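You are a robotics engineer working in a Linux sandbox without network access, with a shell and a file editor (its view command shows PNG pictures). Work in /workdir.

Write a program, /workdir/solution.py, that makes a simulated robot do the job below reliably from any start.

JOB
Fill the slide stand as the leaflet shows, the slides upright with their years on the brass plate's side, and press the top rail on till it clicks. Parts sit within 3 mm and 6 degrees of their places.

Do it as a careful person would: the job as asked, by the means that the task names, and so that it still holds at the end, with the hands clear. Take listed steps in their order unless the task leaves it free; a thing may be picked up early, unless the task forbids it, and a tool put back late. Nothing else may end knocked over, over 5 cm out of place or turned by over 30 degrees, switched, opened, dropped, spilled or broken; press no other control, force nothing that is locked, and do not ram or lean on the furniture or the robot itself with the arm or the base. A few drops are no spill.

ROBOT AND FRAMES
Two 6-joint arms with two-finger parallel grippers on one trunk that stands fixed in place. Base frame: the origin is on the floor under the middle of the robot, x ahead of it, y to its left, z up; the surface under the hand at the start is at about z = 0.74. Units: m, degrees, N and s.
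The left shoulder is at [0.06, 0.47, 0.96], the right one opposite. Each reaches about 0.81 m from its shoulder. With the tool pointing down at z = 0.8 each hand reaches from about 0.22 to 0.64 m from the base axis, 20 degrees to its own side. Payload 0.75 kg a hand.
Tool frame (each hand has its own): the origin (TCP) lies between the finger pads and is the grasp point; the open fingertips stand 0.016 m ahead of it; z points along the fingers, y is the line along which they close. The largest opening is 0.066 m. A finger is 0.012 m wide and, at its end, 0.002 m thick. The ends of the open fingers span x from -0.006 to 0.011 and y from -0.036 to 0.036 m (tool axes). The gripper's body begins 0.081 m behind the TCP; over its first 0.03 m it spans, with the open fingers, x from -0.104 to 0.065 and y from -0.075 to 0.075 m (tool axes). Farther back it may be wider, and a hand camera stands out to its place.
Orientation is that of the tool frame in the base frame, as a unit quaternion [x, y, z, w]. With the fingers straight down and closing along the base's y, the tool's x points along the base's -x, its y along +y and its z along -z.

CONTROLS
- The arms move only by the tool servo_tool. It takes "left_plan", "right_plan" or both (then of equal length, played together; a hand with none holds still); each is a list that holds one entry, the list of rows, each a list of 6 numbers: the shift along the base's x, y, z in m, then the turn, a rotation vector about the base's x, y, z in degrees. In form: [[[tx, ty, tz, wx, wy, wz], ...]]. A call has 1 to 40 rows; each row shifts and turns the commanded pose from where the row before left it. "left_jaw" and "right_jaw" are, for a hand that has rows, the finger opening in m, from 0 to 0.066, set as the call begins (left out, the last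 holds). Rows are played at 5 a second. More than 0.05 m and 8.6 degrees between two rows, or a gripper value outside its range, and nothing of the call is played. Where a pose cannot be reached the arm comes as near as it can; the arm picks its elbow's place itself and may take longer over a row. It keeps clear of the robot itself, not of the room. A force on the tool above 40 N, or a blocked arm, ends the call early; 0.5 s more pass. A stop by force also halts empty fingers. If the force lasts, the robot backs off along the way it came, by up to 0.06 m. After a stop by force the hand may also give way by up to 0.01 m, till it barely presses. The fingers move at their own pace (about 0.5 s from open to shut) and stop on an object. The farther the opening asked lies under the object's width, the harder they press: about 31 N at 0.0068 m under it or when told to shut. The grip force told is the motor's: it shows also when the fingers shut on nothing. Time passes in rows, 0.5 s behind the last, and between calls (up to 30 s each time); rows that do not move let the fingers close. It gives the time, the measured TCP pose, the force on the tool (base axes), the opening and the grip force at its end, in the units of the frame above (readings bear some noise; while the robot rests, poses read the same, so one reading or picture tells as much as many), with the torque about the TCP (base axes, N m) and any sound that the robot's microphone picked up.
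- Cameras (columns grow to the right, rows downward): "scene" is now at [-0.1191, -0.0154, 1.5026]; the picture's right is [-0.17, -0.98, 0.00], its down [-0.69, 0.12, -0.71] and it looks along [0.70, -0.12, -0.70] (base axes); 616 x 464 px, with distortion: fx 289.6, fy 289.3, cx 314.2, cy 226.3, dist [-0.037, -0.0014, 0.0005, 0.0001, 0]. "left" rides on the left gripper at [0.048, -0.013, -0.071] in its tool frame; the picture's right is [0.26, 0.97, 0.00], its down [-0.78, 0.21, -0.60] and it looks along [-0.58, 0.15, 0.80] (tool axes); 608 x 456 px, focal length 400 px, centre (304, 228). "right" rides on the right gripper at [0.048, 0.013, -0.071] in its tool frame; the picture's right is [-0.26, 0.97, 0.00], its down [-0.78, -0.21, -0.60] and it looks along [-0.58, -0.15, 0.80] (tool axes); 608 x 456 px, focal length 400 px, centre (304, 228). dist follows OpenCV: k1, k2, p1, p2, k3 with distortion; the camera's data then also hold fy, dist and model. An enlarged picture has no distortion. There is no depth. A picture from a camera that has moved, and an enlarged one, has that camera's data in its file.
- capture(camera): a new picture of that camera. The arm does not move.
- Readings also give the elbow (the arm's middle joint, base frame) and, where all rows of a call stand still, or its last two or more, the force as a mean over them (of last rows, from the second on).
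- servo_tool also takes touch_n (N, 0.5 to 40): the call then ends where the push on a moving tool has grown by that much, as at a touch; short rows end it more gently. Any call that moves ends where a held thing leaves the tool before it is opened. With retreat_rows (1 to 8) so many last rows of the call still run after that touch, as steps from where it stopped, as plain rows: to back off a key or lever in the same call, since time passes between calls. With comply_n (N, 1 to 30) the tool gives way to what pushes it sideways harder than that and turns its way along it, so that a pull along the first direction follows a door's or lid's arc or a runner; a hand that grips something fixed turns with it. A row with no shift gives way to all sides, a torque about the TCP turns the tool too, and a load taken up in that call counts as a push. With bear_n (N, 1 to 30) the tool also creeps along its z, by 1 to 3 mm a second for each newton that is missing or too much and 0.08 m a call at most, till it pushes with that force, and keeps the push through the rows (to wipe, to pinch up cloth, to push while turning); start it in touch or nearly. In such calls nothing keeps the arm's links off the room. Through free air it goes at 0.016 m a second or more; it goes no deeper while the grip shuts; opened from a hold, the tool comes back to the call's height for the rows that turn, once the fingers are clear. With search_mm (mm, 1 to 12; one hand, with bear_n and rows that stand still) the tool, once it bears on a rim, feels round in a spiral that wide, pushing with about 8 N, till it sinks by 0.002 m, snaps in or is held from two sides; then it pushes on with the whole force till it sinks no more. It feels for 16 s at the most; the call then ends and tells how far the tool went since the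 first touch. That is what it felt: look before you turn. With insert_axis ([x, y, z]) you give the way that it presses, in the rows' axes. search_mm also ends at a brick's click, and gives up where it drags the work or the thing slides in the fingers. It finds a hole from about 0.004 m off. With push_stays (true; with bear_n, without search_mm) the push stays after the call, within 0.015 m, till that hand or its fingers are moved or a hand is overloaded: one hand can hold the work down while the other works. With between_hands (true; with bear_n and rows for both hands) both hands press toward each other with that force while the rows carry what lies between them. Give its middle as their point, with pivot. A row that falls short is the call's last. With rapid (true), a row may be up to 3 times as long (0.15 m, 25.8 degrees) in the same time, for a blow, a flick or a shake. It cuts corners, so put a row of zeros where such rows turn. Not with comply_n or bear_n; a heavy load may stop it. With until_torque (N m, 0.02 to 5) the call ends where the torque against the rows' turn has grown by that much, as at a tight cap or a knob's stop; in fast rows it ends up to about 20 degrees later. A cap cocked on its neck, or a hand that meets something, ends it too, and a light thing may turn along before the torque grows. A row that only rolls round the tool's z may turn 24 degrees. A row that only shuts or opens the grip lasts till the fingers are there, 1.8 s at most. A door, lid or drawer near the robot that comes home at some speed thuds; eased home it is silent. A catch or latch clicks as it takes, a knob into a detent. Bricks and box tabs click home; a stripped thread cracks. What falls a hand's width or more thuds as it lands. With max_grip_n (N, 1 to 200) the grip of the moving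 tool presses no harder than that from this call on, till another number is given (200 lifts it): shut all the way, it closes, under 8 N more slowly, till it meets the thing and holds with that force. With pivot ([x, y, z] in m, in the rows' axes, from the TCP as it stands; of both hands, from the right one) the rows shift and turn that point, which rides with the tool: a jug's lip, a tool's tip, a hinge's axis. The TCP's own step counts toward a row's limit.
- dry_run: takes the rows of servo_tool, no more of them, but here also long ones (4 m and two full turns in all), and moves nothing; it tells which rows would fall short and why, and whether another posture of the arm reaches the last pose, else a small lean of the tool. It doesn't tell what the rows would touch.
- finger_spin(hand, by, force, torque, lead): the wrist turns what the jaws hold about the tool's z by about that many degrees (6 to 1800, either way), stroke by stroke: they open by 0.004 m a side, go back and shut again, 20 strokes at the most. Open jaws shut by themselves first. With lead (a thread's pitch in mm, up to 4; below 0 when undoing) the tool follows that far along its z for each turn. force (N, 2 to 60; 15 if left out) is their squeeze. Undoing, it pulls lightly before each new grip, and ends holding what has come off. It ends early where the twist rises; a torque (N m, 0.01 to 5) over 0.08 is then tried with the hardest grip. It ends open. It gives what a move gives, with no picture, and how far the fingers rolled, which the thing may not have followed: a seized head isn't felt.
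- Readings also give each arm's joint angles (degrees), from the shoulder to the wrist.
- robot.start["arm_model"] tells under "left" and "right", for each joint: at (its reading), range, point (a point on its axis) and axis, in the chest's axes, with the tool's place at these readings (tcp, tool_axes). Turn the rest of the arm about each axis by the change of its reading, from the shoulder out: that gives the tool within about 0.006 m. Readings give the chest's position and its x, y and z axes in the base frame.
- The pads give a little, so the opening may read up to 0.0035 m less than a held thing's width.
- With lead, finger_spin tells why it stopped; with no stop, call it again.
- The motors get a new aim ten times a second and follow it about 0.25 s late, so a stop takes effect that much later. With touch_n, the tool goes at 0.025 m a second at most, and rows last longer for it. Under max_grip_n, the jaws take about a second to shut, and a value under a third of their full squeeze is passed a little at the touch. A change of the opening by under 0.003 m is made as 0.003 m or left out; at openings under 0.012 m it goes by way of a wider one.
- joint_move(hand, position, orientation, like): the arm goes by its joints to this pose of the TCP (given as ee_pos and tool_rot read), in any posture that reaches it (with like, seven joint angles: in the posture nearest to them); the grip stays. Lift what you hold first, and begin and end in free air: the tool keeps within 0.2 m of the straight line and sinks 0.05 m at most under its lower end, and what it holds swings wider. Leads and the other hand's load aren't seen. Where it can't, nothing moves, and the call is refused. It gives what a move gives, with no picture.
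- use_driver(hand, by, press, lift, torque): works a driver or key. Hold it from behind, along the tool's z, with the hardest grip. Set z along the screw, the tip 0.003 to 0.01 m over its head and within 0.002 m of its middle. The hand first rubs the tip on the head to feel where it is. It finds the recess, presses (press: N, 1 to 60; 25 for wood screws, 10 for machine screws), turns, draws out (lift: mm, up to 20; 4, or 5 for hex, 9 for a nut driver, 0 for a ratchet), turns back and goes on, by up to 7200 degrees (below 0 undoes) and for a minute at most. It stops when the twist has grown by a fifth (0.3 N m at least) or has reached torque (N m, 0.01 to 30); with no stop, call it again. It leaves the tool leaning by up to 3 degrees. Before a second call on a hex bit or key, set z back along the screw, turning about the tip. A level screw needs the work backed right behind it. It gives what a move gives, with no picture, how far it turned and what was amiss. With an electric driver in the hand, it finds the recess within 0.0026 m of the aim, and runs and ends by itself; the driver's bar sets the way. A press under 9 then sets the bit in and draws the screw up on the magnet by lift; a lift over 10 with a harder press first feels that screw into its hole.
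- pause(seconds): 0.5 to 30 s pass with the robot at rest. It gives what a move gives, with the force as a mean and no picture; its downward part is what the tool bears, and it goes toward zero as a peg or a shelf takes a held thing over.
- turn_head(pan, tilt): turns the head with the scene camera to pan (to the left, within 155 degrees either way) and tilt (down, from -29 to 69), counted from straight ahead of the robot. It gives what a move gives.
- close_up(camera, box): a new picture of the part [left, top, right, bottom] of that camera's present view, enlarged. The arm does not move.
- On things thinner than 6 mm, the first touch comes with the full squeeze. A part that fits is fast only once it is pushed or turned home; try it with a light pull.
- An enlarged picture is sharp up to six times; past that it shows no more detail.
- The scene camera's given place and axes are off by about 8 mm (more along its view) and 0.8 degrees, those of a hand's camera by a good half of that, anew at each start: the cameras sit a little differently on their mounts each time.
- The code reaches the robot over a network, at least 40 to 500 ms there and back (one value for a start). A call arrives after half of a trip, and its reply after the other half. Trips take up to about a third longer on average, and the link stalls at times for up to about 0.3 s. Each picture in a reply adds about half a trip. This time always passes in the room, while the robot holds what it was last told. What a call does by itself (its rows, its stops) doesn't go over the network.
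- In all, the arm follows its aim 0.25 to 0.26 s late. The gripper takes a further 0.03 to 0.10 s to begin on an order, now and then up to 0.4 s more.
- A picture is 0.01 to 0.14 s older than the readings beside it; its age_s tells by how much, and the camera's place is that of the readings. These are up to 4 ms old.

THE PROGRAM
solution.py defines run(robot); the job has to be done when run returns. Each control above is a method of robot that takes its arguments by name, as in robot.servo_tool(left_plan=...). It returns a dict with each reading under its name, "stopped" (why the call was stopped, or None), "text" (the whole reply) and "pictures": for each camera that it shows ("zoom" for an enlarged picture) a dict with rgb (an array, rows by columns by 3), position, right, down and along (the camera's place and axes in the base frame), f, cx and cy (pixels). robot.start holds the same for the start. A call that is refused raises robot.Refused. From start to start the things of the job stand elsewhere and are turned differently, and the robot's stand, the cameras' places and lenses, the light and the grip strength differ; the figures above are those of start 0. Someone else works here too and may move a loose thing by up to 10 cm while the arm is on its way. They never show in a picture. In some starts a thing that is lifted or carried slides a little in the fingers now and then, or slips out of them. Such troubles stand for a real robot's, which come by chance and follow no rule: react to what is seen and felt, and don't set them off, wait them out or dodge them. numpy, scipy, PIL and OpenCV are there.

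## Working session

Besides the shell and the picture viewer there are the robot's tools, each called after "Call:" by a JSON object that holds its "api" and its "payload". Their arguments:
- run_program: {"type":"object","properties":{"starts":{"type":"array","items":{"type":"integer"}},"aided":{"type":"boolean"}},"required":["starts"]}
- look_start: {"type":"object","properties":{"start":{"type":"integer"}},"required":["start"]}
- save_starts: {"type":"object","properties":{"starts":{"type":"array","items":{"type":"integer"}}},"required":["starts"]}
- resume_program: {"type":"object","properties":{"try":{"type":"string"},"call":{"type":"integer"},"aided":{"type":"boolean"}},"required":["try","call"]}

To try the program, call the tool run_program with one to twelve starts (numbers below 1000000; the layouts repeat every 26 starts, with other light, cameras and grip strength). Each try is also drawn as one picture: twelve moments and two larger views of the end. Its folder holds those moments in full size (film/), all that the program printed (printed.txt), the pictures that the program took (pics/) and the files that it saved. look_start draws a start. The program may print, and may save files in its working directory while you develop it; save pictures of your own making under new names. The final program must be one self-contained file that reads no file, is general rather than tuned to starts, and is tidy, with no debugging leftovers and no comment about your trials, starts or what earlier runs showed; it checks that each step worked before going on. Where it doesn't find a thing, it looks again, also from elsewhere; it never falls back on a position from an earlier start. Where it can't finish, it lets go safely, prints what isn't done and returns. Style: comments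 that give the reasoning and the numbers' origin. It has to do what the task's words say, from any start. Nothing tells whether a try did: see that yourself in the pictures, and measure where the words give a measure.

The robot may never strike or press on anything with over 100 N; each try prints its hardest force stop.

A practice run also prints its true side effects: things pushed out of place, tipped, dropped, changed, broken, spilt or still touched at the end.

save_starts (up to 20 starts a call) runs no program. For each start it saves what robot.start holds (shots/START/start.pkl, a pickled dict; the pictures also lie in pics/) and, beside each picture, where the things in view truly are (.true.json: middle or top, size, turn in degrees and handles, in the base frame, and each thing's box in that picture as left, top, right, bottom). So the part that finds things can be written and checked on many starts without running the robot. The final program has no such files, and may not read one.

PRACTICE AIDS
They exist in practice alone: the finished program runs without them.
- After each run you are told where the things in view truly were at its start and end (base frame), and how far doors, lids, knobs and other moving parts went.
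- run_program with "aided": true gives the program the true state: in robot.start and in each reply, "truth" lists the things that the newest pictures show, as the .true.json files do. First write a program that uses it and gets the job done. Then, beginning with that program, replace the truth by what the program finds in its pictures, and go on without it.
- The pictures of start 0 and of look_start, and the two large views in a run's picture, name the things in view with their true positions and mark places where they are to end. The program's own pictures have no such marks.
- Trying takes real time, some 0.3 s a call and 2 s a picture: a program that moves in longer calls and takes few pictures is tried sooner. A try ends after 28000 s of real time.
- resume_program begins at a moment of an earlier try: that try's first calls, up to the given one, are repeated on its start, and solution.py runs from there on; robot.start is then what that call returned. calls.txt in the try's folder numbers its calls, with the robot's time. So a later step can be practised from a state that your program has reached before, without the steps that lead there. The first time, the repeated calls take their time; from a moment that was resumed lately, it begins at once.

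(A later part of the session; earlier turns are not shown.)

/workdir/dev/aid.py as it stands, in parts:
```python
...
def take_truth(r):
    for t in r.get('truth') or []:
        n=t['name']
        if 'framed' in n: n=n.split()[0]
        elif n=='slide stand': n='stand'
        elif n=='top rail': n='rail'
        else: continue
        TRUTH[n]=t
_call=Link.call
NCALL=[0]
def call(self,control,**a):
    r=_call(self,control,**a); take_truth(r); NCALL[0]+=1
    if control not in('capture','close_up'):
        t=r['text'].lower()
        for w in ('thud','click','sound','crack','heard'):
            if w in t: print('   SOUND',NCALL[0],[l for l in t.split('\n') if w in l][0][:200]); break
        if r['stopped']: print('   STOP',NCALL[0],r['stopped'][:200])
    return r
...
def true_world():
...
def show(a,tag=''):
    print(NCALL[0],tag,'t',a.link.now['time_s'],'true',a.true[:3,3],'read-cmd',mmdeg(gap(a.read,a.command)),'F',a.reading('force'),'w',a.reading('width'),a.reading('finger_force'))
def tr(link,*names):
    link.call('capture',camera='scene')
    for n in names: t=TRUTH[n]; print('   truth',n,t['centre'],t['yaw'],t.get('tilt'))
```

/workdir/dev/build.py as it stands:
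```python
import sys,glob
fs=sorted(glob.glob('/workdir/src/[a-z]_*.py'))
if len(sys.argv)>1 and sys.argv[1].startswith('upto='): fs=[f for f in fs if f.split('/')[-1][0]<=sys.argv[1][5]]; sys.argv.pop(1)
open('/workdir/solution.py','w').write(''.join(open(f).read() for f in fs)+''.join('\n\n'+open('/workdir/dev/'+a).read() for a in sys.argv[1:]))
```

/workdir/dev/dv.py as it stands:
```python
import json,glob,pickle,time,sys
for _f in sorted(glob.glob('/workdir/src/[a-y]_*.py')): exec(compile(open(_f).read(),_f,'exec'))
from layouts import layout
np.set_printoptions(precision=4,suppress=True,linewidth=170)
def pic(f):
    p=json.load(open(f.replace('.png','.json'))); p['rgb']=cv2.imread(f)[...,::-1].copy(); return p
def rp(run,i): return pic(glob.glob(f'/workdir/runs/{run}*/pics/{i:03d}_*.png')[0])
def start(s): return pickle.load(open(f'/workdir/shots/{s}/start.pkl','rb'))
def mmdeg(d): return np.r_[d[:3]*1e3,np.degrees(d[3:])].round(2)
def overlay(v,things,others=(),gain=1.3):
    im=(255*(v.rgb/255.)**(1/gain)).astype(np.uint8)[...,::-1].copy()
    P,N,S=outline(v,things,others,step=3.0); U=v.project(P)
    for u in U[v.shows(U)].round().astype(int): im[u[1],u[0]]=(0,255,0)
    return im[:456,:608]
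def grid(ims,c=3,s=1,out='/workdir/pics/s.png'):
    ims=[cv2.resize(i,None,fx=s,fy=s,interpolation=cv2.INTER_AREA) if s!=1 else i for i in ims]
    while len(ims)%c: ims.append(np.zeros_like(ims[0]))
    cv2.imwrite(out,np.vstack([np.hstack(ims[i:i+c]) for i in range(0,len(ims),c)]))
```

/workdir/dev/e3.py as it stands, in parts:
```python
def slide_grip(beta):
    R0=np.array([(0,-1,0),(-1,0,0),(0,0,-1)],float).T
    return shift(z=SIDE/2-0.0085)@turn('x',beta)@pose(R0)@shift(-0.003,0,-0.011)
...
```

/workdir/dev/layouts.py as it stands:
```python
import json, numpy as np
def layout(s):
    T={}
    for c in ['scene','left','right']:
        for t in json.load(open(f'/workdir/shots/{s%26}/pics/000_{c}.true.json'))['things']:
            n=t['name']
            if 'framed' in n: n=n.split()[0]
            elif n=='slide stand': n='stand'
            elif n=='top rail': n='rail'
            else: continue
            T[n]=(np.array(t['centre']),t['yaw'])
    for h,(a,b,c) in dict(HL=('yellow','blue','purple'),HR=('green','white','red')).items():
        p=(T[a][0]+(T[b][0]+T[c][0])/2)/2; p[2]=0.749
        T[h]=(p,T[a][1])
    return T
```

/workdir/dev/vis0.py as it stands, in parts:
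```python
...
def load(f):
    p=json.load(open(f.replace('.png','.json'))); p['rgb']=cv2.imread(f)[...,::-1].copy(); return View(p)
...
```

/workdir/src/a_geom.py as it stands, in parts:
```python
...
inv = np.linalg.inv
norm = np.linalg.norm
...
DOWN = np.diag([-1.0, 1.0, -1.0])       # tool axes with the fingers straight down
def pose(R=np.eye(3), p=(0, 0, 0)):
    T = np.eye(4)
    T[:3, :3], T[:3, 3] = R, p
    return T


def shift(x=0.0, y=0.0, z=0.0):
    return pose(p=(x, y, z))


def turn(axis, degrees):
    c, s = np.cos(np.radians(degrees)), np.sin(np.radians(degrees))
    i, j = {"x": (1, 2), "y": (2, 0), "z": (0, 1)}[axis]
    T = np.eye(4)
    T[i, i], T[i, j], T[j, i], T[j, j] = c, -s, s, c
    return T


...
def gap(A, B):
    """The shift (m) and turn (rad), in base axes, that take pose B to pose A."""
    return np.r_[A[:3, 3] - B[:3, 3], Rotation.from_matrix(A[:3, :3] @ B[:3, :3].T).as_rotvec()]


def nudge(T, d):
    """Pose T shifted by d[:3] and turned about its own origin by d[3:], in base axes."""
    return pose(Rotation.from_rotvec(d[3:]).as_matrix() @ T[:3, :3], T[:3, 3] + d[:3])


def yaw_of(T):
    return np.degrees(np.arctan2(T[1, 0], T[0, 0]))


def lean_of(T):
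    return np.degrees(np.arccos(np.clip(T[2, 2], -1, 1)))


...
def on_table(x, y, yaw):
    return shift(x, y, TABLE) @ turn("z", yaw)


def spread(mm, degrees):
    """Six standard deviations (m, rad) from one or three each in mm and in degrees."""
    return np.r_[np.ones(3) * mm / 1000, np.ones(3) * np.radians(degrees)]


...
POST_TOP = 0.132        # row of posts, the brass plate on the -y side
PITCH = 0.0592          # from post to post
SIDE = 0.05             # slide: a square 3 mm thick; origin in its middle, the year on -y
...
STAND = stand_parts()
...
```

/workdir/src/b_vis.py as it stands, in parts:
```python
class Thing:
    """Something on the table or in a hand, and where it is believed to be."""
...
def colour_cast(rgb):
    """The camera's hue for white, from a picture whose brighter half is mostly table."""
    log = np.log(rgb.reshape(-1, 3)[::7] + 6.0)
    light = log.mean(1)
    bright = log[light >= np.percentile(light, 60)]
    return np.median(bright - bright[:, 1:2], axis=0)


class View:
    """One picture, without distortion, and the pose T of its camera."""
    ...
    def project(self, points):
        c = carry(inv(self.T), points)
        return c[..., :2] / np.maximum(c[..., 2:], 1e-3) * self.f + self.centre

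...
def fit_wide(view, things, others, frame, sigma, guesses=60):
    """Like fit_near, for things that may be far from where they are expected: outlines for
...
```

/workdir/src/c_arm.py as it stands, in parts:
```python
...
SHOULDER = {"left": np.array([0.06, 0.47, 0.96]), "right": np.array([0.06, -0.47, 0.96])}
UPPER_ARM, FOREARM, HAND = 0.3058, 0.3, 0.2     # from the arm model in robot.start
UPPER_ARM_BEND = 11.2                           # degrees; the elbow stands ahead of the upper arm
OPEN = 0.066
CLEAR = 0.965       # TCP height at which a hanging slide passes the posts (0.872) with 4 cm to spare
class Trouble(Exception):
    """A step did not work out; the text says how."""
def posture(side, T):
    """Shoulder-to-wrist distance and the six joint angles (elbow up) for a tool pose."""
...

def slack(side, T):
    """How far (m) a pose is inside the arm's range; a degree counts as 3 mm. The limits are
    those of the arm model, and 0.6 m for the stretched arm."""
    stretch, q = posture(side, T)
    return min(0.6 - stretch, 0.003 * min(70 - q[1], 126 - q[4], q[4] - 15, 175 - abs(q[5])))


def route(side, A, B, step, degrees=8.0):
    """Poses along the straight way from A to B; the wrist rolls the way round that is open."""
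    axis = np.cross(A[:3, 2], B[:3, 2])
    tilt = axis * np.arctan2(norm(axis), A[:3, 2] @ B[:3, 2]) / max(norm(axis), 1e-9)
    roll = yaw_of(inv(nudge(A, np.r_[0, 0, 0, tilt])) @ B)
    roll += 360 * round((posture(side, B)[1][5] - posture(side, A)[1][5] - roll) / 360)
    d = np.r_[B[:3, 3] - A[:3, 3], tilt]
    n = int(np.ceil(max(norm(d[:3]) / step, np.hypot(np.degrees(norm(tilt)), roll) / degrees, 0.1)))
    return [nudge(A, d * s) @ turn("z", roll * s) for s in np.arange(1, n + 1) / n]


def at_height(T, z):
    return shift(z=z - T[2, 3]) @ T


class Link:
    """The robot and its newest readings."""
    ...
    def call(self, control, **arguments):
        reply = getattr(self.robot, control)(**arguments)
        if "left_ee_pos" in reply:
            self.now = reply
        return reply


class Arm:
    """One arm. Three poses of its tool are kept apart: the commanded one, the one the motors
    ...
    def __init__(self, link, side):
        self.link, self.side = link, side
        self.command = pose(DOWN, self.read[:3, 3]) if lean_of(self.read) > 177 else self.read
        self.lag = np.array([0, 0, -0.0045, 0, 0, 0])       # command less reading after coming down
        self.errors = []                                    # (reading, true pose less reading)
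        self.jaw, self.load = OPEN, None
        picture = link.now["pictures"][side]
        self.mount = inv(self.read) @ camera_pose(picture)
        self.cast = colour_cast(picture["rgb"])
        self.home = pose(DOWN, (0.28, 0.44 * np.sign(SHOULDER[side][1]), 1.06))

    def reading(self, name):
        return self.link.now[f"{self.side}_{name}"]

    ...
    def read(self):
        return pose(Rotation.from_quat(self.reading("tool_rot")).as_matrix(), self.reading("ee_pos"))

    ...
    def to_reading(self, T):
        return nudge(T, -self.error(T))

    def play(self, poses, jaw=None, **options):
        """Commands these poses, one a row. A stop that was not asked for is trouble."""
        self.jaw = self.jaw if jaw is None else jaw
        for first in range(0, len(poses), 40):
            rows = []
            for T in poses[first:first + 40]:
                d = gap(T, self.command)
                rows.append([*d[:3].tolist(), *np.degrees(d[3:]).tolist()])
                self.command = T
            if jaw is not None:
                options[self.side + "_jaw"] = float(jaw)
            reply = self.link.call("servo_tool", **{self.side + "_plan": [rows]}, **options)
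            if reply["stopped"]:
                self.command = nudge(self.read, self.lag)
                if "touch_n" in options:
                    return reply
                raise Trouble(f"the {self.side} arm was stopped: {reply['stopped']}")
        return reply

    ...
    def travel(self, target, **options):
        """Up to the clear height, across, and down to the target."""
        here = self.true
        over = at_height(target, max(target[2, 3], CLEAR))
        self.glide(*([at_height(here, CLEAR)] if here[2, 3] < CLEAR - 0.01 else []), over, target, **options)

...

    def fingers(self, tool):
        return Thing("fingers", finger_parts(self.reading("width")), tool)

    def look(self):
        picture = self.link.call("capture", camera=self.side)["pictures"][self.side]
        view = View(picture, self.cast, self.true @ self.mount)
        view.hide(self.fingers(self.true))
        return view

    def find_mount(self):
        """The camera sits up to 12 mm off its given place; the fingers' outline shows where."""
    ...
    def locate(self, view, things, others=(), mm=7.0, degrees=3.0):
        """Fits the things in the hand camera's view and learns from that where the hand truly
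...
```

```bash
cd /workdir/dev; cat > /tmp/b.py <<'E'
import sys; sys.path.insert(0,'/workdir/dev')
from dv import *
exec(open('/workdir/dev/e3.py').read())
L=layout(12); S=on_table(*L['stand'][0][:2],L['stand'][1])
for h,c,x,b in (('left','yellow',0,20),('right','green',-PITCH,20),('right','red',-PITCH,10)):
    A=at_height(shift(*L[c][0])@turn('z',L[c][1])@slide_grip(b),CLEAR); B=at_height(S@shift(x,0,.14)@slide_grip(b),CLEAR)
    print(h,c)
    for T in [A]+route(h,A,B,.04)[::3]+[B]: s,q=posture(h,T); print(round(s,3),q.round(1))
print(start(12)['text'])
E
python3 /tmp/b.py
```

```text
left yellow
0.56 [-25.   36.6  55.8  -1.8  67.7   5.4]
0.562 [-26.3  36.7  55.2  -1.7  70.1  11.8]
0.567 [-30.   37.6  52.7  -1.8  77.4  31.2]
0.573 [-33.7  39.3  48.9  -2.7  84.8  50.6]
0.582 [-37.4  42.1  43.7  -4.2  92.6  69.9]
0.591 [-40.9  46.2  36.5  -6.6 100.9  88.8]
0.602 [-44.3  52.9  24.3  -9.9 111.1 106.8]
0.614 [-47.5  60.3  11.2 -14.6 121.  123.6]
0.618 [-48.6  60.6  11.2 -16.1 121.9 129.5]
right green
0.593 [23.8 47.9 35.2 -1.7 76.9  4.9]
0.592 [25.1 47.2 36.1 -1.5 78.7 -1.6]
0.59 [ 28.9  46.2  37.1  -0.4  84.3 -21.3]
0.591 [ 32.8  46.3  36.3   1.3  90.3 -40.7]
0.594 [ 36.6  47.6  33.7   3.8  96.6 -59.9]
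0.599 [ 40.4  50.3  28.7   7.  103.5 -78.5]
0.605 [ 44.2  56.2  17.8  11.3 112.5 -95.9]
0.612 [  47.8   60.2   11.2   16.6  118.4 -112.7]
0.615 [  49.    60.5   11.2   18.5  119.  -118.5]
right red
0.561 [20.  35.8 55.4 -0.2 78.8  1. ]
0.56 [21.6 35.3 56.3 -0.2 79.4 -5.1]
0.557 [ 26.6  34.3  57.7   0.   81.8 -23.6]
0.557 [ 31.6  34.4  57.4   0.7  84.7 -42. ]
0.561 [ 36.6  35.6  55.3   1.8  88.1 -60.5]
0.569 [ 41.4  37.8  51.4   3.4  92.  -78.9]
0.58 [ 46.1  41.5  44.9   5.4  96.8 -97.2]
0.594 [  50.5   47.5   34.2    7.8  103.2 -115.2]
0.599 [  52.    50.5   28.5    8.7  106.3 -121. ]
time_s: 0.0
left_ee_pos: [0.2617, 0.1232, 1.0897]
left_tool_rot: [0.002, 1.0, 0.006, -0.004]
left_force: [-0.3, 0.3, 0.1]
left_wrist_torque: [0.02, 0.05, -0.02]
left_width: 0.0659
left_finger_force: 0.2
left_joint angles: [59.8, 9.3, 0.0, 72.5, 0.1, 99.1, 59.5]
left_elbow: [0.1139, 0.3771, 1.2471]
right_ee_pos: [0.3412, -0.0898, 1.005]
right_tool_rot: [-0.002, 1.0, -0.007, -0.005]
right_force: [-0.6, 0.0, -1.0]
right_wrist_torque: [0.01, 0.03, -0.01]
right_width: 0.0659
right_finger_force: 0.1
right_joint angles: [53.5, 24.0, 0.0, 67.0, 0.0, 90.0, 53.3]
right_elbow: [0.165, -0.3282, 1.2101]
chest position: [-0.0002, 0.0001, 0.9601]
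chest axes: [[1.0, -0.0004, 0.0], [0.0004, 1.0, 0.0], [0.0, 0.0, 1.0]]
head pan, tilt: [0.4, 43.8]
```

```bash
cd /workdir; python3 - <<'E'
s=open('src/c_arm.py').read()
s=s.replace('''def slack(side, T):''','''def tool_pose(side, q):
    """The tool pose for six joint angles."""
    return (shift(*SHOULDER[side]) @ turn("z", q[0]) @ turn("y", q[1] + UPPER_ARM_BEND) @ shift(z=UPPER_ARM)
            @ turn("y", q[2] - UPPER_ARM_BEND) @ shift(z=FOREARM)
            @ turn("z", q[3]) @ turn("y", q[4]) @ turn("z", q[5]) @ shift(z=HAND))


def slack(side, T):''')
open('src/c_arm.py','w').write(s)
s=open('dev/aid.py').read()
s=s.replace("    r=_call(self,control,**a); take_truth(r); NCALL[0]+=1\n","    r=_call(self,control,**a); take_truth(r); NCALL[0]+=1\n    with open('texts.txt','a') as f: f.write(f'--- {NCALL[0]} {control} '+str({k:(len(v[0]) if k.endswith('plan') else v) for k,v in a.items()})+'\\n'+r['text']+'\\n')\n")
open('dev/aid.py','w').write(s)
E
cat > dev/e4.py <<'E'
def slide_grip(beta):
    R0=np.array([(0,-1,0),(-1,0,0),(0,0,-1)],float).T
    return shift(z=SIDE/2-0.0085)@turn('x',beta)@pose(R0)@shift(-0.003,0,-0.011)
def run(robot):
    link=Link(robot); take_truth(robot.start); LOG=[]
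    A={s:Arm(link,s) for s in SHOULDER}
    for a in A.values(): a.travel(a.home)
    for side,P in (('right',[(0.58,-0.35,0.87,10),(0.33,0.0,0.92,25),(0.35,-0.4,0.85,0)]),('left',[(0.6,0.3,0.87,20)])):
        a=A[side]
        for x,y,z,b in P:
            T=shift(x,y,z)@turn('z',-90)@slide_grip(b)
            a.travel(T); q=posture(side,a.command)[1]
            for d in [0.3]*8+[-0.3]*10+[0.3]*10+[-1.5,-1.5,1.5,1.5]:
                q=q+d*np.array([1,1,-1,1,1,1]); r=a.play([tool_pose(side,q)])
                LOG.append((side,q,posture(side,a.read)[1],a.reading('joint angles'),a.reading('force'),a.command,a.read))
            r=link.call('pause',seconds=5); LOG.append((side,q,posture(side,a.read)[1],a.reading('joint angles'),a.reading('force'),a.command,a.read))
        a.travel(a.home)
    pickle.dump(LOG,open('log.pkl','wb'))
E
python3 dev/build.py aid.py e4.py; cd dev; python3 -c "
from dv import *
T=shift(.4,-.2,.9)@turn('z',20)@pose(DOWN)@turn('x',10); print(gap(tool_pose('right',posture('right',T)[1]),T))"
```

```text
[-0. -0.  0. -0.  0. -0.]
```

Call:
{"api": "run_program", "payload": {"starts": [9,10]}}

```text
start 9: the program ran to its end; ended at 144 s after 140 calls; force stops 0; side effects: none; picture: runs/008_start9/film.png
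truly, at the start (base frame, m): slide stand middle [0.565, -0.099, 0.806], turned 85.0 degrees; red framed slide middle [0.395, -0.276, 0.773], turned -90.0 degrees; yellow framed slide middle [0.562, 0.174, 0.773], turned -88.0 degrees; blue framed slide middle [0.491, 0.209, 0.773], turned -88.0 degrees; green framed slide middle [0.465, -0.238, 0.773], turned -90.0 degrees; white framed slide middle [0.394, -0.2, 0.773], turned -90.0 degrees; purple framed slide middle [0.494, 0.133, 0.773], turned -88.0 degrees; top rail middle [0.398, 0.108, 0.749], turned 90.0 degrees; slide holder middle [0.43, -0.238, 0.749], turned -90.0 degrees; slide holder middle [0.528, 0.172, 0.749], turned -88.0 degrees
truly, at the end (base frame, m): slide stand middle [0.565, -0.099, 0.806], turned 85.0 degrees; red framed slide middle [0.395, -0.276, 0.773], turned -90.0 degrees; yellow framed slide middle [0.562, 0.174, 0.773], turned -88.0 degrees; blue framed slide middle [0.491, 0.209, 0.773], turned -88.0 degrees; green framed slide middle [0.465, -0.238, 0.773], turned -90.0 degrees; white framed slide middle [0.394, -0.2, 0.773], turned -90.0 degrees; purple framed slide middle [0.494, 0.133, 0.773], turned -88.0 degrees; top rail middle [0.398, 0.108, 0.749], turned 90.0 degrees; slide holder middle [0.43, -0.238, 0.749], turned -90.0 degrees

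start 10: the program ran to its end; ended at 182 s after 140 calls; force stops 0; side effects: none; picture: runs/008_start10/film.png
truly, at the start (base frame, m): slide stand middle [0.381, -0.19, 0.806], turned 83.0 degrees; red framed slide middle [0.484, -0.312, 0.773], turned -90.0 degrees; yellow framed slide middle [0.557, 0.28, 0.773], turned -53.0 degrees; blue framed slide middle [0.478, 0.268, 0.773], turned -53.0 degrees; green framed slide middle [0.554, -0.274, 0.773], turned -90.0 degrees; white framed slide middle [0.484, -0.236, 0.773], turned -90.0 degrees; purple framed slide middle [0.524, 0.207, 0.773], turned -53.0 degrees; top rail middle [0.63, -0.221, 0.749], turned -75.0 degrees; slide holder middle [0.519, -0.274, 0.749], turned -90.0 degrees; slide holder middle [0.529, 0.259, 0.749], turned -53.0 degrees
truly, at the end (base frame, m): slide stand middle [0.381, -0.19, 0.806], turned 83.0 degrees; red framed slide middle [0.484, -0.312, 0.773], turned -90.0 degrees; yellow framed slide middle [0.557, 0.28, 0.773], turned -53.0 degrees; blue framed slide middle [0.478, 0.268, 0.773], turned -53.0 degrees; green framed slide middle [0.554, -0.274, 0.773], turned -90.0 degrees; white framed slide middle [0.484, -0.236, 0.773], turned -90.0 degrees; purple framed slide middle [0.524, 0.207, 0.773], turned -53.0 degrees; top rail middle [0.63, -0.221, 0.749], turned -75.0 degrees; slide holder middle [0.519, -0.274, 0.749], turned -90.0 degrees; slide holder middle [0.529, 0.259, 0.749], turned -53.0 degrees
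```

```bash
cd /workdir/dev; head -c 1500 ../runs/008_start9/texts.txt; cat > /tmp/p.py <<'E'
import pickle,numpy as np,cv2
W=np.full((4*230,6*300,3),255,np.uint8)
for col,s in (((255,0,0),9),((0,0,255),10)):
    L=pickle.load(open(f'/workdir/runs/008_start{s}/log.pkl','rb'))
    for p in range(4):
        l=L[33*p:33*p+33]; qc=np.array([e[1] for e in l]); qr=np.array([e[2] for e in l])
        print(s,p,qc[0].round(0),'lag up',(qc-qr)[[7,27,31]].mean(0).round(2),'lag dn',(qc-qr)[[17,29]].mean(0).round(2),'creep',(qr[32]-qr[31]).round(2))
        for j in range(6):
            pts=np.c_[300*j+130+(qc[:,j]-qc[0,j])*40,230*p+115-(qr[:,j]-qc[0,j])*40].astype(np.int32)
            cv2.line(W,(300*j+30,230*p+215),(300*j+230,230*p+15),(200,200,200))
            cv2.polylines(W,[pts],False,col); [cv2.circle(W,tuple(map(int,u)),2,col) for u in pts]
cv2.imwrite('/workdir/pics/s.png',W)
E
python3 /tmp/p.py
```

```text
--- 1 servo_tool {'left_plan': 9}
time_s: 2.4
left_ee_pos: [0.2808, 0.4392, 1.0585]
left_tool_rot: [0.002, 1.0, -0.001, -0.004]
left_force: [8.1, -1.5, 2.7]
left_wrist_torque: [-0.01, -0.32, 0.01]
left_width: 0.066
left_finger_force: 0.1
left_joint angles: [7.8, -25.5, 0.0, 115.2, 0.1, 90.8, 7.6]
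left_elbow: [-0.015, 0.4798, 1.256]
right_ee_pos: [0.3201, -0.1464, 1.0109]
right_tool_rot: [-0.002, 1.0, -0.006, -0.006]
right_force: [0.6, 0.8, 1.9]
right_wrist_torque: [-0.02, -0.02, -0.02]
right_width: 0.066
right_finger_force: 0.0
right_joint angles: [51.1, 11.9, 0.0, 83.9, 0.2, 85.1, 50.9]
right_elbow: [0.1361, -0.376, 1.2409]
left joints allow a turn about the tool's z of: [180.0, -160.0]
chest position: [0.0, -0.0002, 0.9599]
chest axes: [[1.0, 0.0, 0.0], [0.0, 1.0, 0.0], [0.0, 0.0, 1.0]]
head pan, tilt: [-13.1, 49.3]
--- 2 servo_tool {'right_plan': 9}
time_s: 4.8
left_ee_pos: [0.2804, 0.4393, 1.0582]
left_tool_rot: [0.002, 1.0, -0.001, -0.004]
left_force: [7.1, -1.7, 2.3]
left_wrist_torque: [0.01, -0.27, 0.0]
left_width: 0.066
left_finger_force: 0.0
left_joint angles: [7.8, -25.5, 0.0, 115.2, 0.1, 90.8, 7.6]
left_elbow: [-0.015, 0.4798, 1.256]
right_ee_pos: [0.2822, -0.4382, 1.06]
right_tool_rot: [-0.002, 1.0, 0.002, -0.005]
right_force: [9.0, 2.6, 2.7]
right_wrist_torque: [0.13, -0.3, -0.01]
right_width: 0.066
right_finger_force: 0.0
right_joint angles: [7.9, -25.1, 0.0, 114.6, 0.3, 91.1, 7.7]
right_elbow: [-0.013, -0.4799, 1.2571]
right joints allow a turn about the tool's9 0 [14. 34. 74. -2. 64. 15.] lag up [ 0.08  0.15 -0.38 -0.07 -0.78  0.4 ] lag dn [-0.14 -1.69  0.74 -0.34 -1.37  0.16] creep [ 0.07  0.13 -0.28 -0.01  0.16  0.07]
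9 1 [ 69.  33.  69. -24.  71.  75.] lag up [ 0.11 -0.29  0.22 -0.22 -0.85  1.  ] lag dn [ 0.12 -1.89  1.03 -0.73 -1.03  0.83] creep [-0.01  0.04 -0.02  0.03 -0.13  0.02]
9 2 [ 14.   1. 127.   0.  52.  14.] lag up [ 0.07  0.72 -0.24  0.04 -1.2   0.28] lag dn [ 0.06 -0.44  0.89 -0.76 -1.9   0.56] creep [-0.06  0.06 -0.2   0.09  0.   -0.11]
9 3 [-20.  34.  74.   9.  53. -24.] lag up [ 0.1   0.44 -0.8   0.32 -0.51 -0.34] lag dn [-0.03 -1.39  0.12  0.05 -0.86 -0.46] creep [-0.07  0.15 -0.33  0.25  0.25 -0.03]
10 0 [14. 34. 74. -2. 64. 15.] lag up [ 0.11  0.41 -0.83 -0.   -0.25  0.37] lag dn [-0.1  -1.54  0.32 -0.28 -0.89  0.16] creep [ 0.01  0.3  -0.6   0.3   0.46  0.01]
10 1 [ 69.  33.  69. -24.  71.  75.] lag up [ 0.06  0.11 -0.22  0.04 -0.49  0.69] lag dn [-0.09 -1.77  0.75 -0.45 -0.97  0.5 ] creep [ 0.    0.15 -0.29  0.01  0.15  0.06]
10 2 [ 14.   1. 127.   0.  52.  14.] lag up [ 0.26  0.84 -0.46 -0.04 -0.61  0.45] lag dn [-0.05 -0.21  0.53 -0.35 -1.62  0.14] creep [-0.01  0.04 -0.13  0.13  0.06 -0.08]
10 3 [-20.  34.  74.   9.  53. -24.] lag up [-0.02  0.44 -0.74  0.45 -0.35 -0.44] lag dn [-0.17 -1.65  0.38  0.32 -0.96 -0.74] creep [ 0.04  0.12 -0.19 -0.03  0.04  0.18]
```

View /workdir/pics/s.png

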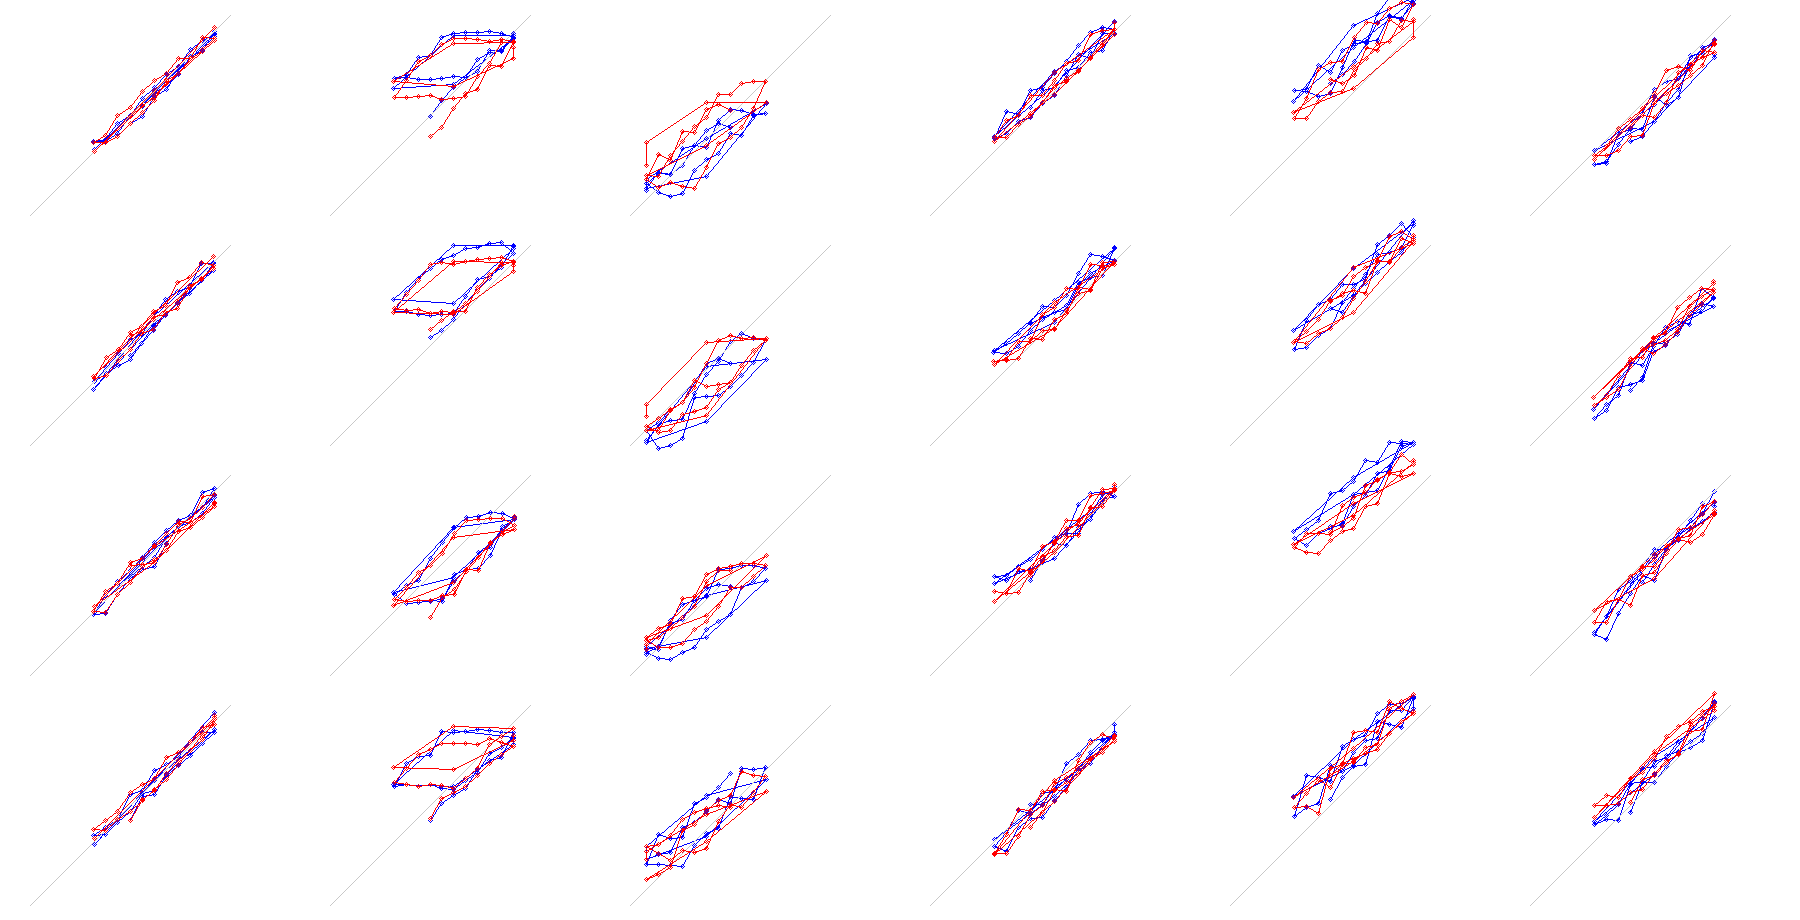

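```bash
cd /workdir/dev; cat > /tmp/p.py <<'E'
from dv import *
L=pickle.load(open(f'/workdir/runs/008_start9/log.pkl','rb'))
for e in L[33:66]:
    j=np.array(e[3])[[0,1,3,4,5,6]]
    print((e[1]-L[33][1])[0].round(1),(e[1]-j).round(2),(e[2]-j).round(2),mmdeg(gap(e[6],e[5])),e[4])
E
cp /tmp/p.py p.py; python3 p.py
```

```text
0.0 [ 0.27 -0.09  0.27 -0.6  -0.77  1.15] [ 0.01  0.09 -0.19 -0.06  0.15  0.  ] [ 0.49 -2.12 -0.12 -0.82  0.64  0.32] [-3.8, -8.0, 1.1]
0.3 [ 0.27 -0.09 -0.03 -0.4  -0.47  1.15] [-0.   -0.03 -0.07  0.    0.05  0.04] [ 0.67 -2.51 -1.   -0.79  0.51  0.47] [-4.2, -10.5, -0.4]
0.6 [ 0.17 -0.09 -0.13 -0.2  -0.57  0.65] [ 0.05 -0.04 -0.01  0.01  0.06  0.07] [-0.34 -2.98 -1.59 -0.87  0.41  0.13] [-6.6, -15.1, -1.4]
0.9 [ 0.17 -0.09 -0.03 -0.1  -0.57  0.95] [ 0.01  0.05 -0.1  -0.11  0.07  0.12] [ 0.88 -2.63 -1.08 -0.97  0.18  0.37] [-6.6, -17.4, -2.4]
1.2 [ 0.17 -0.19  0.17 -0.4  -0.57  1.05] [ 0.03 -0.01 -0.06 -0.11  0.05  0.11] [ 0.12 -1.65 -0.97 -0.78  0.42  0.43] [-6.1, -17.3, -1.8]
1.5 [ 0.27 -0.19  0.17 -0.3  -0.67  0.85] [ 0.05 -0.04  0.06 -0.01 -0.09  0.08] [ 0.67 -2.35 -1.37 -0.77  0.43  0.22] [-5.4, -16.7, -3.5]
1.8 [ 0.17 -0.29  0.17 -0.2  -0.57  0.95] [-0.03 -0.07  0.03 -0.04 -0.05 -0.  ] [ 0.94 -2.03 -1.56 -0.84  0.31  0.46] [-6.1, -18.1, -2.7]
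2.1 [ 0.07 -0.19 -0.03 -0.1  -0.57  0.95] [ 0.01 -0.   -0.08 -0.08  0.02  0.04] [ 0.04 -2.18 -1.66 -1.    0.22  0.56] [-4.6, -16.8, -1.9]
1.8 [-0.23 -0.69  0.67 -0.5  -1.17  0.45] [ 0.01  0.07 -0.11 -0.09  0.07  0.07] [-3.26 -0.13 -3.66 -1.11  0.67  0.05] [-0.5, 1.4, 2.1]
1.5 [ 0.07 -0.99  0.97 -0.8  -1.17  1.05] [ 0.    0.04 -0.05 -0.04  0.06  0.07] [-1.43 -0.25 -5.27 -1.23  1.02  0.24] [2.6, 9.3, 0.9]
1.2 [-0.13 -1.29  1.27 -0.6  -1.47  0.75] [ 0.01 -0.05  0.12 -0.02 -0.16  0.15] [-2.48  0.65 -6.27 -1.29  0.89  0.09] [4.1, 14.0, 1.3]
0.9 [-0.23 -1.49  0.37 -0.4  -0.77  0.55] [ 0.02  0.03 -0.06 -0.06 -0.01  0.09] [ -3.32  -0.23 -12.48  -1.77   0.88   0.31] [5.0, 13.2, -1.6]
0.6 [-0.13 -1.69  0.67 -0.4  -0.87  0.65] [-0.01 -0.04 -0.01 -0.05  0.04  0.03] [ -2.04  -0.28 -12.29  -1.84   0.89   0.27] [8.3, 20.0, 0.9]
0.3 [ 0.07 -1.89  0.97 -0.6  -1.27  0.85] [ 0.02 -0.04  0.    0.06 -0.06  0.04] [ -1.43  -0.71 -13.1   -1.99   1.24   0.09] [7.5, 18.8, -0.7]
0.0 [-0.13 -1.89  0.97 -0.6  -1.07  0.55] [ 0.02  0.02 -0.06 -0.05  0.07  0.11] [ -2.51   0.58 -13.12  -1.81   1.11  -0.02] [6.9, 21.2, -0.7]
-0.3 [-0.03 -1.99  1.07 -0.6  -1.27  1.05] [ 0.07 -0.04  0.02 -0.01  0.05  0.08] [ -2.27  -0.1  -13.54  -2.19   1.21   0.34] [5.8, 14.7, -1.5]
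-0.6 [-0.03 -1.89  0.97 -0.6  -1.17  0.85] [ 0.02  0.02 -0.08  0.04  0.04 -0.03] [ -1.91   0.14 -13.16  -1.99   1.22   0.23] [7.6, 20.3, 0.9]
-0.9 [-0.03 -1.69  0.77 -0.7  -0.77  0.85] [-0.05  0.05 -0.02  0.    0.03 -0.1 ] [ -1.53   0.3  -13.08  -1.73   1.21   0.37] [7.6, 20.8, -0.5]
-0.6 [ 0.07 -1.39  0.27 -0.4  -0.47  0.95] [-0.05  0.05 -0.16 -0.02  0.08 -0.09] [ -0.11  -0.86 -11.66  -1.71   0.86   0.53] [6.0, 12.7, -2.4]
-0.3 [ 0.27 -1.09 -0.03 -0.4  -0.57  0.85] [ 0.05 -0.03 -0.04 -0.15 -0.02  0.08] [  0.43  -3.   -10.34  -1.69   0.76   0.21] [-1.0, -3.5, -4.5]
0.0 [ 0.37 -0.79 -0.13 -0.4  -0.47  1.05] [ 0.01 -0.04 -0.06 -0.03 -0.05  0.06] [ 1.29 -3.32 -8.02 -1.41  0.75  0.31] [-1.6, -5.1, -3.3]
0.3 [ 0.27 -0.49  0.07 -0.4  -0.77  1.35] [ 0.01 -0.03 -0.04 -0.05 -0.    0.16] [ 0.57 -3.21 -4.4  -1.37  0.65  0.46] [-4.9, -13.1, -3.4]
0.6 [ 0.27 -0.19  0.17 -0.3  -0.77  0.95] [ 0.04  0.01  0.02 -0.09  0.04  0.2 ] [ 0.86 -3.08 -1.49 -0.99  0.41  0.1 ] [-5.2, -17.2, -1.8]
0.9 [ 0.17 -0.19  0.17 -0.1  -0.77  1.05] [ 0.02  0.11 -0.15 -0.02  0.09  0.14] [ 0.68 -2.33 -1.38 -1.08  0.29  0.34] [-5.3, -17.0, -1.7]
1.2 [ 0.17 -0.39  0.57 -0.4  -1.07  0.95] [ 0.02  0.05 -0.1  -0.04  0.    0.1 ] [ 0.22 -1.55 -1.17 -0.96  0.53  0.16] [-5.9, -17.1, -2.8]
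1.5 [ 0.07 -0.19  0.37 -0.2  -0.77  0.75] [-0.02  0.01 -0.03 -0.01  0.05  0.04] [ 0.07 -1.55 -0.17 -0.77  0.32  0.22] [-4.5, -11.5, -0.9]
1.8 [ 0.17 -0.09  0.07  0.   -0.47  0.85] [ 0.04  0.06 -0.13 -0.06  0.16  0.09] [ 1.04 -2.03 -0.36 -0.82  0.09  0.35] [-3.5, -10.9, -0.4]
2.1 [ 0.27 -0.39  0.37 -0.4  -0.97  1.15] [ 0.03 -0.01  0.02 -0.08 -0.02  0.01] [ 0.74 -2.78 -2.26 -1.2   0.56  0.4 ] [-5.6, -17.7, -2.5]
0.6 [ 0.07 -1.89  1.27 -0.5  -1.27  0.55] [-0.02  0.01 -0.04  0.    0.04  0.11] [ -0.24  -0.08 -11.49  -1.72   1.    -0.29] [6.9, 18.8, -0.4]
-0.9 [ 0.27 -1.99  1.07 -0.8  -1.17  0.75] [ 0.06  0.05 -0.21 -0.03  0.09  0.05] [  0.17  -0.3  -13.38  -1.83   1.33  -0.24] [7.2, 21.2, -0.8]
0.6 [-0.03 -0.49 -0.03 -0.1  -0.67  0.65] [ 0.09 -0.04  0.04 -0.14 -0.04  0.09] [-1.54 -2.08 -4.69 -1.28  0.3   0.39] [-5.3, -13.8, -2.5]
2.1 [ 0.07 -0.29  0.17 -0.4  -0.97  0.95] [ 0.04  0.03 -0.11 -0.09  0.05  0.02] [-1.16 -2.38 -2.06 -1.2   0.56  0.4 ] [-3.1, -6.8, 0.5]
2.1 [ 0.07 -0.29  0.27 -0.4  -0.87  0.95] [ 0.03  0.07 -0.03 -0.06  0.02  0.04] [-1.06 -1.88 -2.36 -1.09  0.56  0.43] [-1.4, -3.4, 0.7]
```

```bash
cd /workdir/dev; ls ../runs/007_start12/pics | head -40 | tr '\n' ' '; cat > p.py <<'E'
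from dv import *
L=layout(12); S=Thing('s',STAND,on_table(0.379,0.036,85))
import glob
f=sorted(glob.glob('/workdir/runs/007_start12/pics/*_right.png'))[10]; print(f)
p=pic(f); v=View(p,colour_cast(start(12)['pictures']['right']['rgb']))
v.free[150:,:]=0
g=fit_wide(v,[S],[],v.T,spread(10,4)); print(g.share,g.points,mmdeg(g.d)); v.T=inv(g.motion)@v.T
im=overlay(v,[S])
for x in np.arange(0.1,0.31,0.02):
    u=v.project(np.array([(x,-.3,.74),(x,.3,.74)])).astype(int); cv2.line(im,tuple(u[0]),tuple(u[1]),(0,0,255)); cv2.putText(im,f'{x:.2f}',tuple(v.project(np.array([x,-0.05,.74])).astype(int)),0,0.4,(255,255,0))
grid([im],1,2)
E
python3 p.py
```

```text
000_left.json 000_left.png 000_right.json 000_right.png 000_scene.json 000_scene.png 002_left.json 002_left.png 005_right.json 005_right.png 006_scene.json 006_scene.png 008_right.json 008_right.png 013_right.json 013_right.png 020_right.json 020_right.png 027_right.json 027_right.png 033_right.json 033_right.png 037_right.json 037_right.png 040_right.json 040_right.png 042_right.json 042_right.png 046_right.json 046_right.png 049_scene.json 049_scene.png 051_left.json 051_left.png 058_left.json 058_left.png 060_left.json 060_left.png 067_left.json 067_left.png /workdir/runs/007_start12/pics/046_right.png
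0.7341772151898734 237 [-0.66 -1.94 -0.26 -0.12 -0.25 -0.45]
```

View /workdir/pics/s.png

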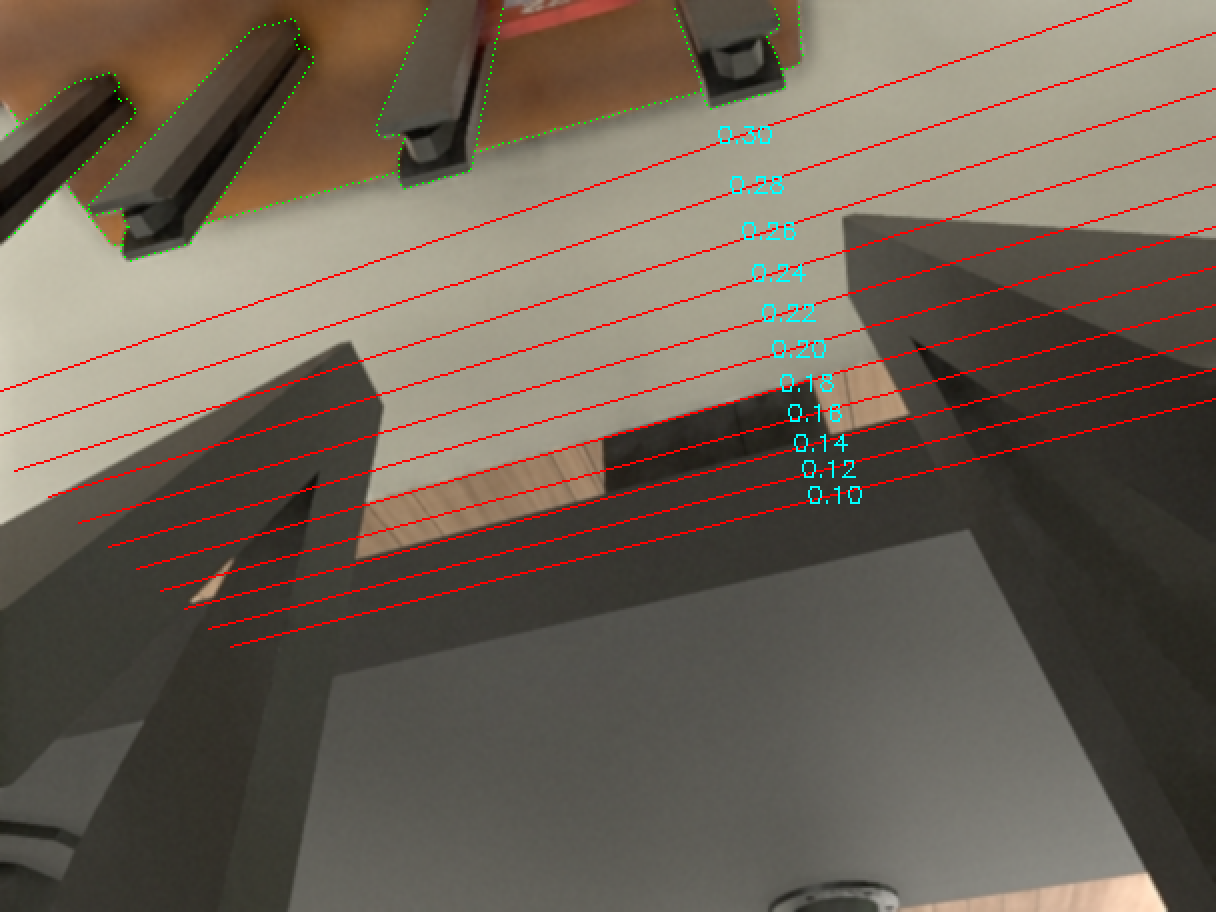

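```bash
cd /workdir; python3 - <<'E'
s=open('src/c_arm.py').read()
a=s.index('    def play(self'); b=s.index('    def fingers(self')
s=s[:a]+'''    def lead(self, q):
        """The command at which the joints come to rest at q. Each stops short on the side it
        came from; the shoulder's friction and sag grow with the arm's reach. (Degrees, measured
        by stepping the joints to and fro.)"""
        reach = UPPER_ARM * np.sin(np.radians(q[1] + UPPER_ARM_BEND)) + FOREARM * np.sin(np.radians(q[1] + q[2]))
        friction = np.array([0.1, 0.15 + 1.35 * reach, 0.45, 0.18, 0.25, 0.1])
        return tool_pose(self.side, q + friction * self.sense + [0, 1.3 - 3.7 * reach, 0.15, 0, -0.9, 0])

    def play(self, readings, jaw=None, touching=False, **options):
        """Leads the tool through these poses, as they are to be read; without any it holds still.
        A stop that was not asked for is trouble."""
        rows, q = [], posture(self.side, self.aim)[1]
        for k, T in enumerate(readings):
            before, q = q, posture(self.side, T)[1]
            self.sense = np.clip(self.sense + (q - before) / 0.1, -1, 1)
            # A first row takes up the friction, so that all joints set off together.
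            for command in [self.lead(before)] * (k == 0) + [self.lead(q)]:
                d = gap(command, self.command)
                n = int(max(norm(d[:3]) / 0.049, np.degrees(norm(d[3:])) / 8.5)) + 1
                rows += [[*(d[:3] / n).tolist(), *np.degrees(d[3:] / n).tolist()]] * n
                self.command = command
        if jaw is not None:
            options[self.side + "_jaw"] = float(jaw)
        rows = rows or [[0.0] * 6] * 3
        for first in range(0, len(rows), 40):
            reply = self.link.call("servo_tool", **{self.side + "_plan": [rows[first:first + 40]]}, **options)
            if reply["stopped"]:
                self.resume()
                if "touch_n" in options:
                    return reply
                raise Trouble(f"the {self.side} arm was stopped: {reply['stopped']}")
        if touching:
            self.aim = readings[-1] if readings else self.aim
        elif readings:      # a third of each miss is noise, which must not be chased
            self.aim = self.read
            self.command = nudge(self.command, 0.7 * gap(self.lead(posture(self.side, self.aim)[1]), self.command))
        return reply

    def resume(self):
        """Takes the command to be where the tool stands."""
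        self.aim = self.read
        self.command = self.lead(posture(self.side, self.aim)[1])

    def grip(self, jaw, **options):
        self.play([], jaw, **options)
        return self.reading("width")

    def glide(self, *targets, step=0.035, **options):
        poses = [self.aim]
        for T in targets:
            poses += route(self.side, poses[-1], self.to_reading(T), step)
        return self.play(poses[1:], **options)

    def move_by(self, x=0.0, y=0.0, z=0.0, step=0.01, **options):
        return self.play(route(self.side, self.aim, shift(x, y, z) @ self.aim, step), **options)

    def travel(self, target, **options):
        """Up to the clear height, across, and down to the target."""
        here = self.true
        over = at_height(target, max(target[2, 3], CLEAR))
        self.glide(*([at_height(here, CLEAR)] if here[2, 3] < CLEAR - 0.01 else []), over, target, **options)

    def settle(self, target, within=0.001, **options):
        """Moves slowly to the target, and again while the reading is off it."""
        wanted = self.to_reading(target)
        for _ in range(3):
            self.play(route(self.side, self.aim, wanted, 0.012), **options)
            miss = gap(wanted, self.read)
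            if norm(miss[:2]) < within and abs(miss[2]) < 2 * within:
                break
        return miss

'''+s[b:]
s=s.replace('''        self.command = pose(DOWN, self.read[:3, 3]) if lean_of(self.read) > 177 else self.read
        self.lag = np.array([0, 0, -0.0045, 0, 0, 0])       # command less reading after coming down
''','''        self.sense = np.zeros(6)                            # which way each joint last moved
        self.resume()
''').replace("        self.jaw, self.load = OPEN, None\n","").replace("degrees=8.0","degrees=7.5")
open('src/c_arm.py','w').write(s)
E
cat > dev/e5.py <<'E'
def post_grip(x,spin,tilt,depth=0.03):
    return shift(x,0,POST_TOP-depth+0.008)@turn('z',spin)@pose(DOWN)@turn('y',tilt)@shift(-0.002,0,-0.008)
def run(robot):
    link=Link(robot); take_truth(robot.start)
    A={s:Arm(link,s) for s in SHOULDER}
    for a in A.values(): a.travel(a.home); print('mount',a.find_mount())
    link.call('capture',camera='scene'); W=true_world(); S=W['stand']; a=A['right']
    def drag(G,goal,lift):
        print('post',posture(a.side,S.T@G),posture(a.side,goal@G))
        a.travel(shift(z=0.065)@S.T@G,jaw=0.045)
        v=a.look(); f=a.locate(v,[S]); overlay(v,[S]); print('hi',f and (round(f.share,2),f.points,mmdeg(f.d)))
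        m=a.settle(shift(z=0.03)@S.T@G); v=a.look(); f=a.locate(v,[S],mm=3,degrees=1.5); overlay(v,[S]); print('lo',mmdeg(m),f and (round(f.share,2),f.points,mmdeg(f.d)))
        print(mmdeg(a.settle(S.T@G))); a.grip(0); show(a,'grip'); tr(link,'stand')
        a.move_by(z=lift,touching=True); show(a,'lift'); tr(link,'stand')
        B,C=S.T@G,goal@G
        P=route(a.side,shift(z=lift)@B,shift(z=lift)@C,0.012,4)
        for part in np.array_split(np.array(P),4):
            a.play([a.to_reading(T) for T in part],touching=True); show(a,'drag'); tr(link,'stand'); w=part[-1]@inv(G); print('   want',w[:3,3],yaw_of(w))
        a.move_by(z=-lift,touching=True); a.grip(0.045); show(a,'open'); a.move_by(z=0.06); tr(link,'stand')
        S.T=true_world()['stand'].T
    drag(post_grip(-PITCH/2,-90,0),on_table(0.33,-0.06,0),0.002)
    drag(post_grip(-PITCH/2,0,0),on_table(0.33,0.0,-90),0.012)
    a.travel(a.home)
E
python3 dev/build.py aid.py e5.py
```

```text
(no output)
```

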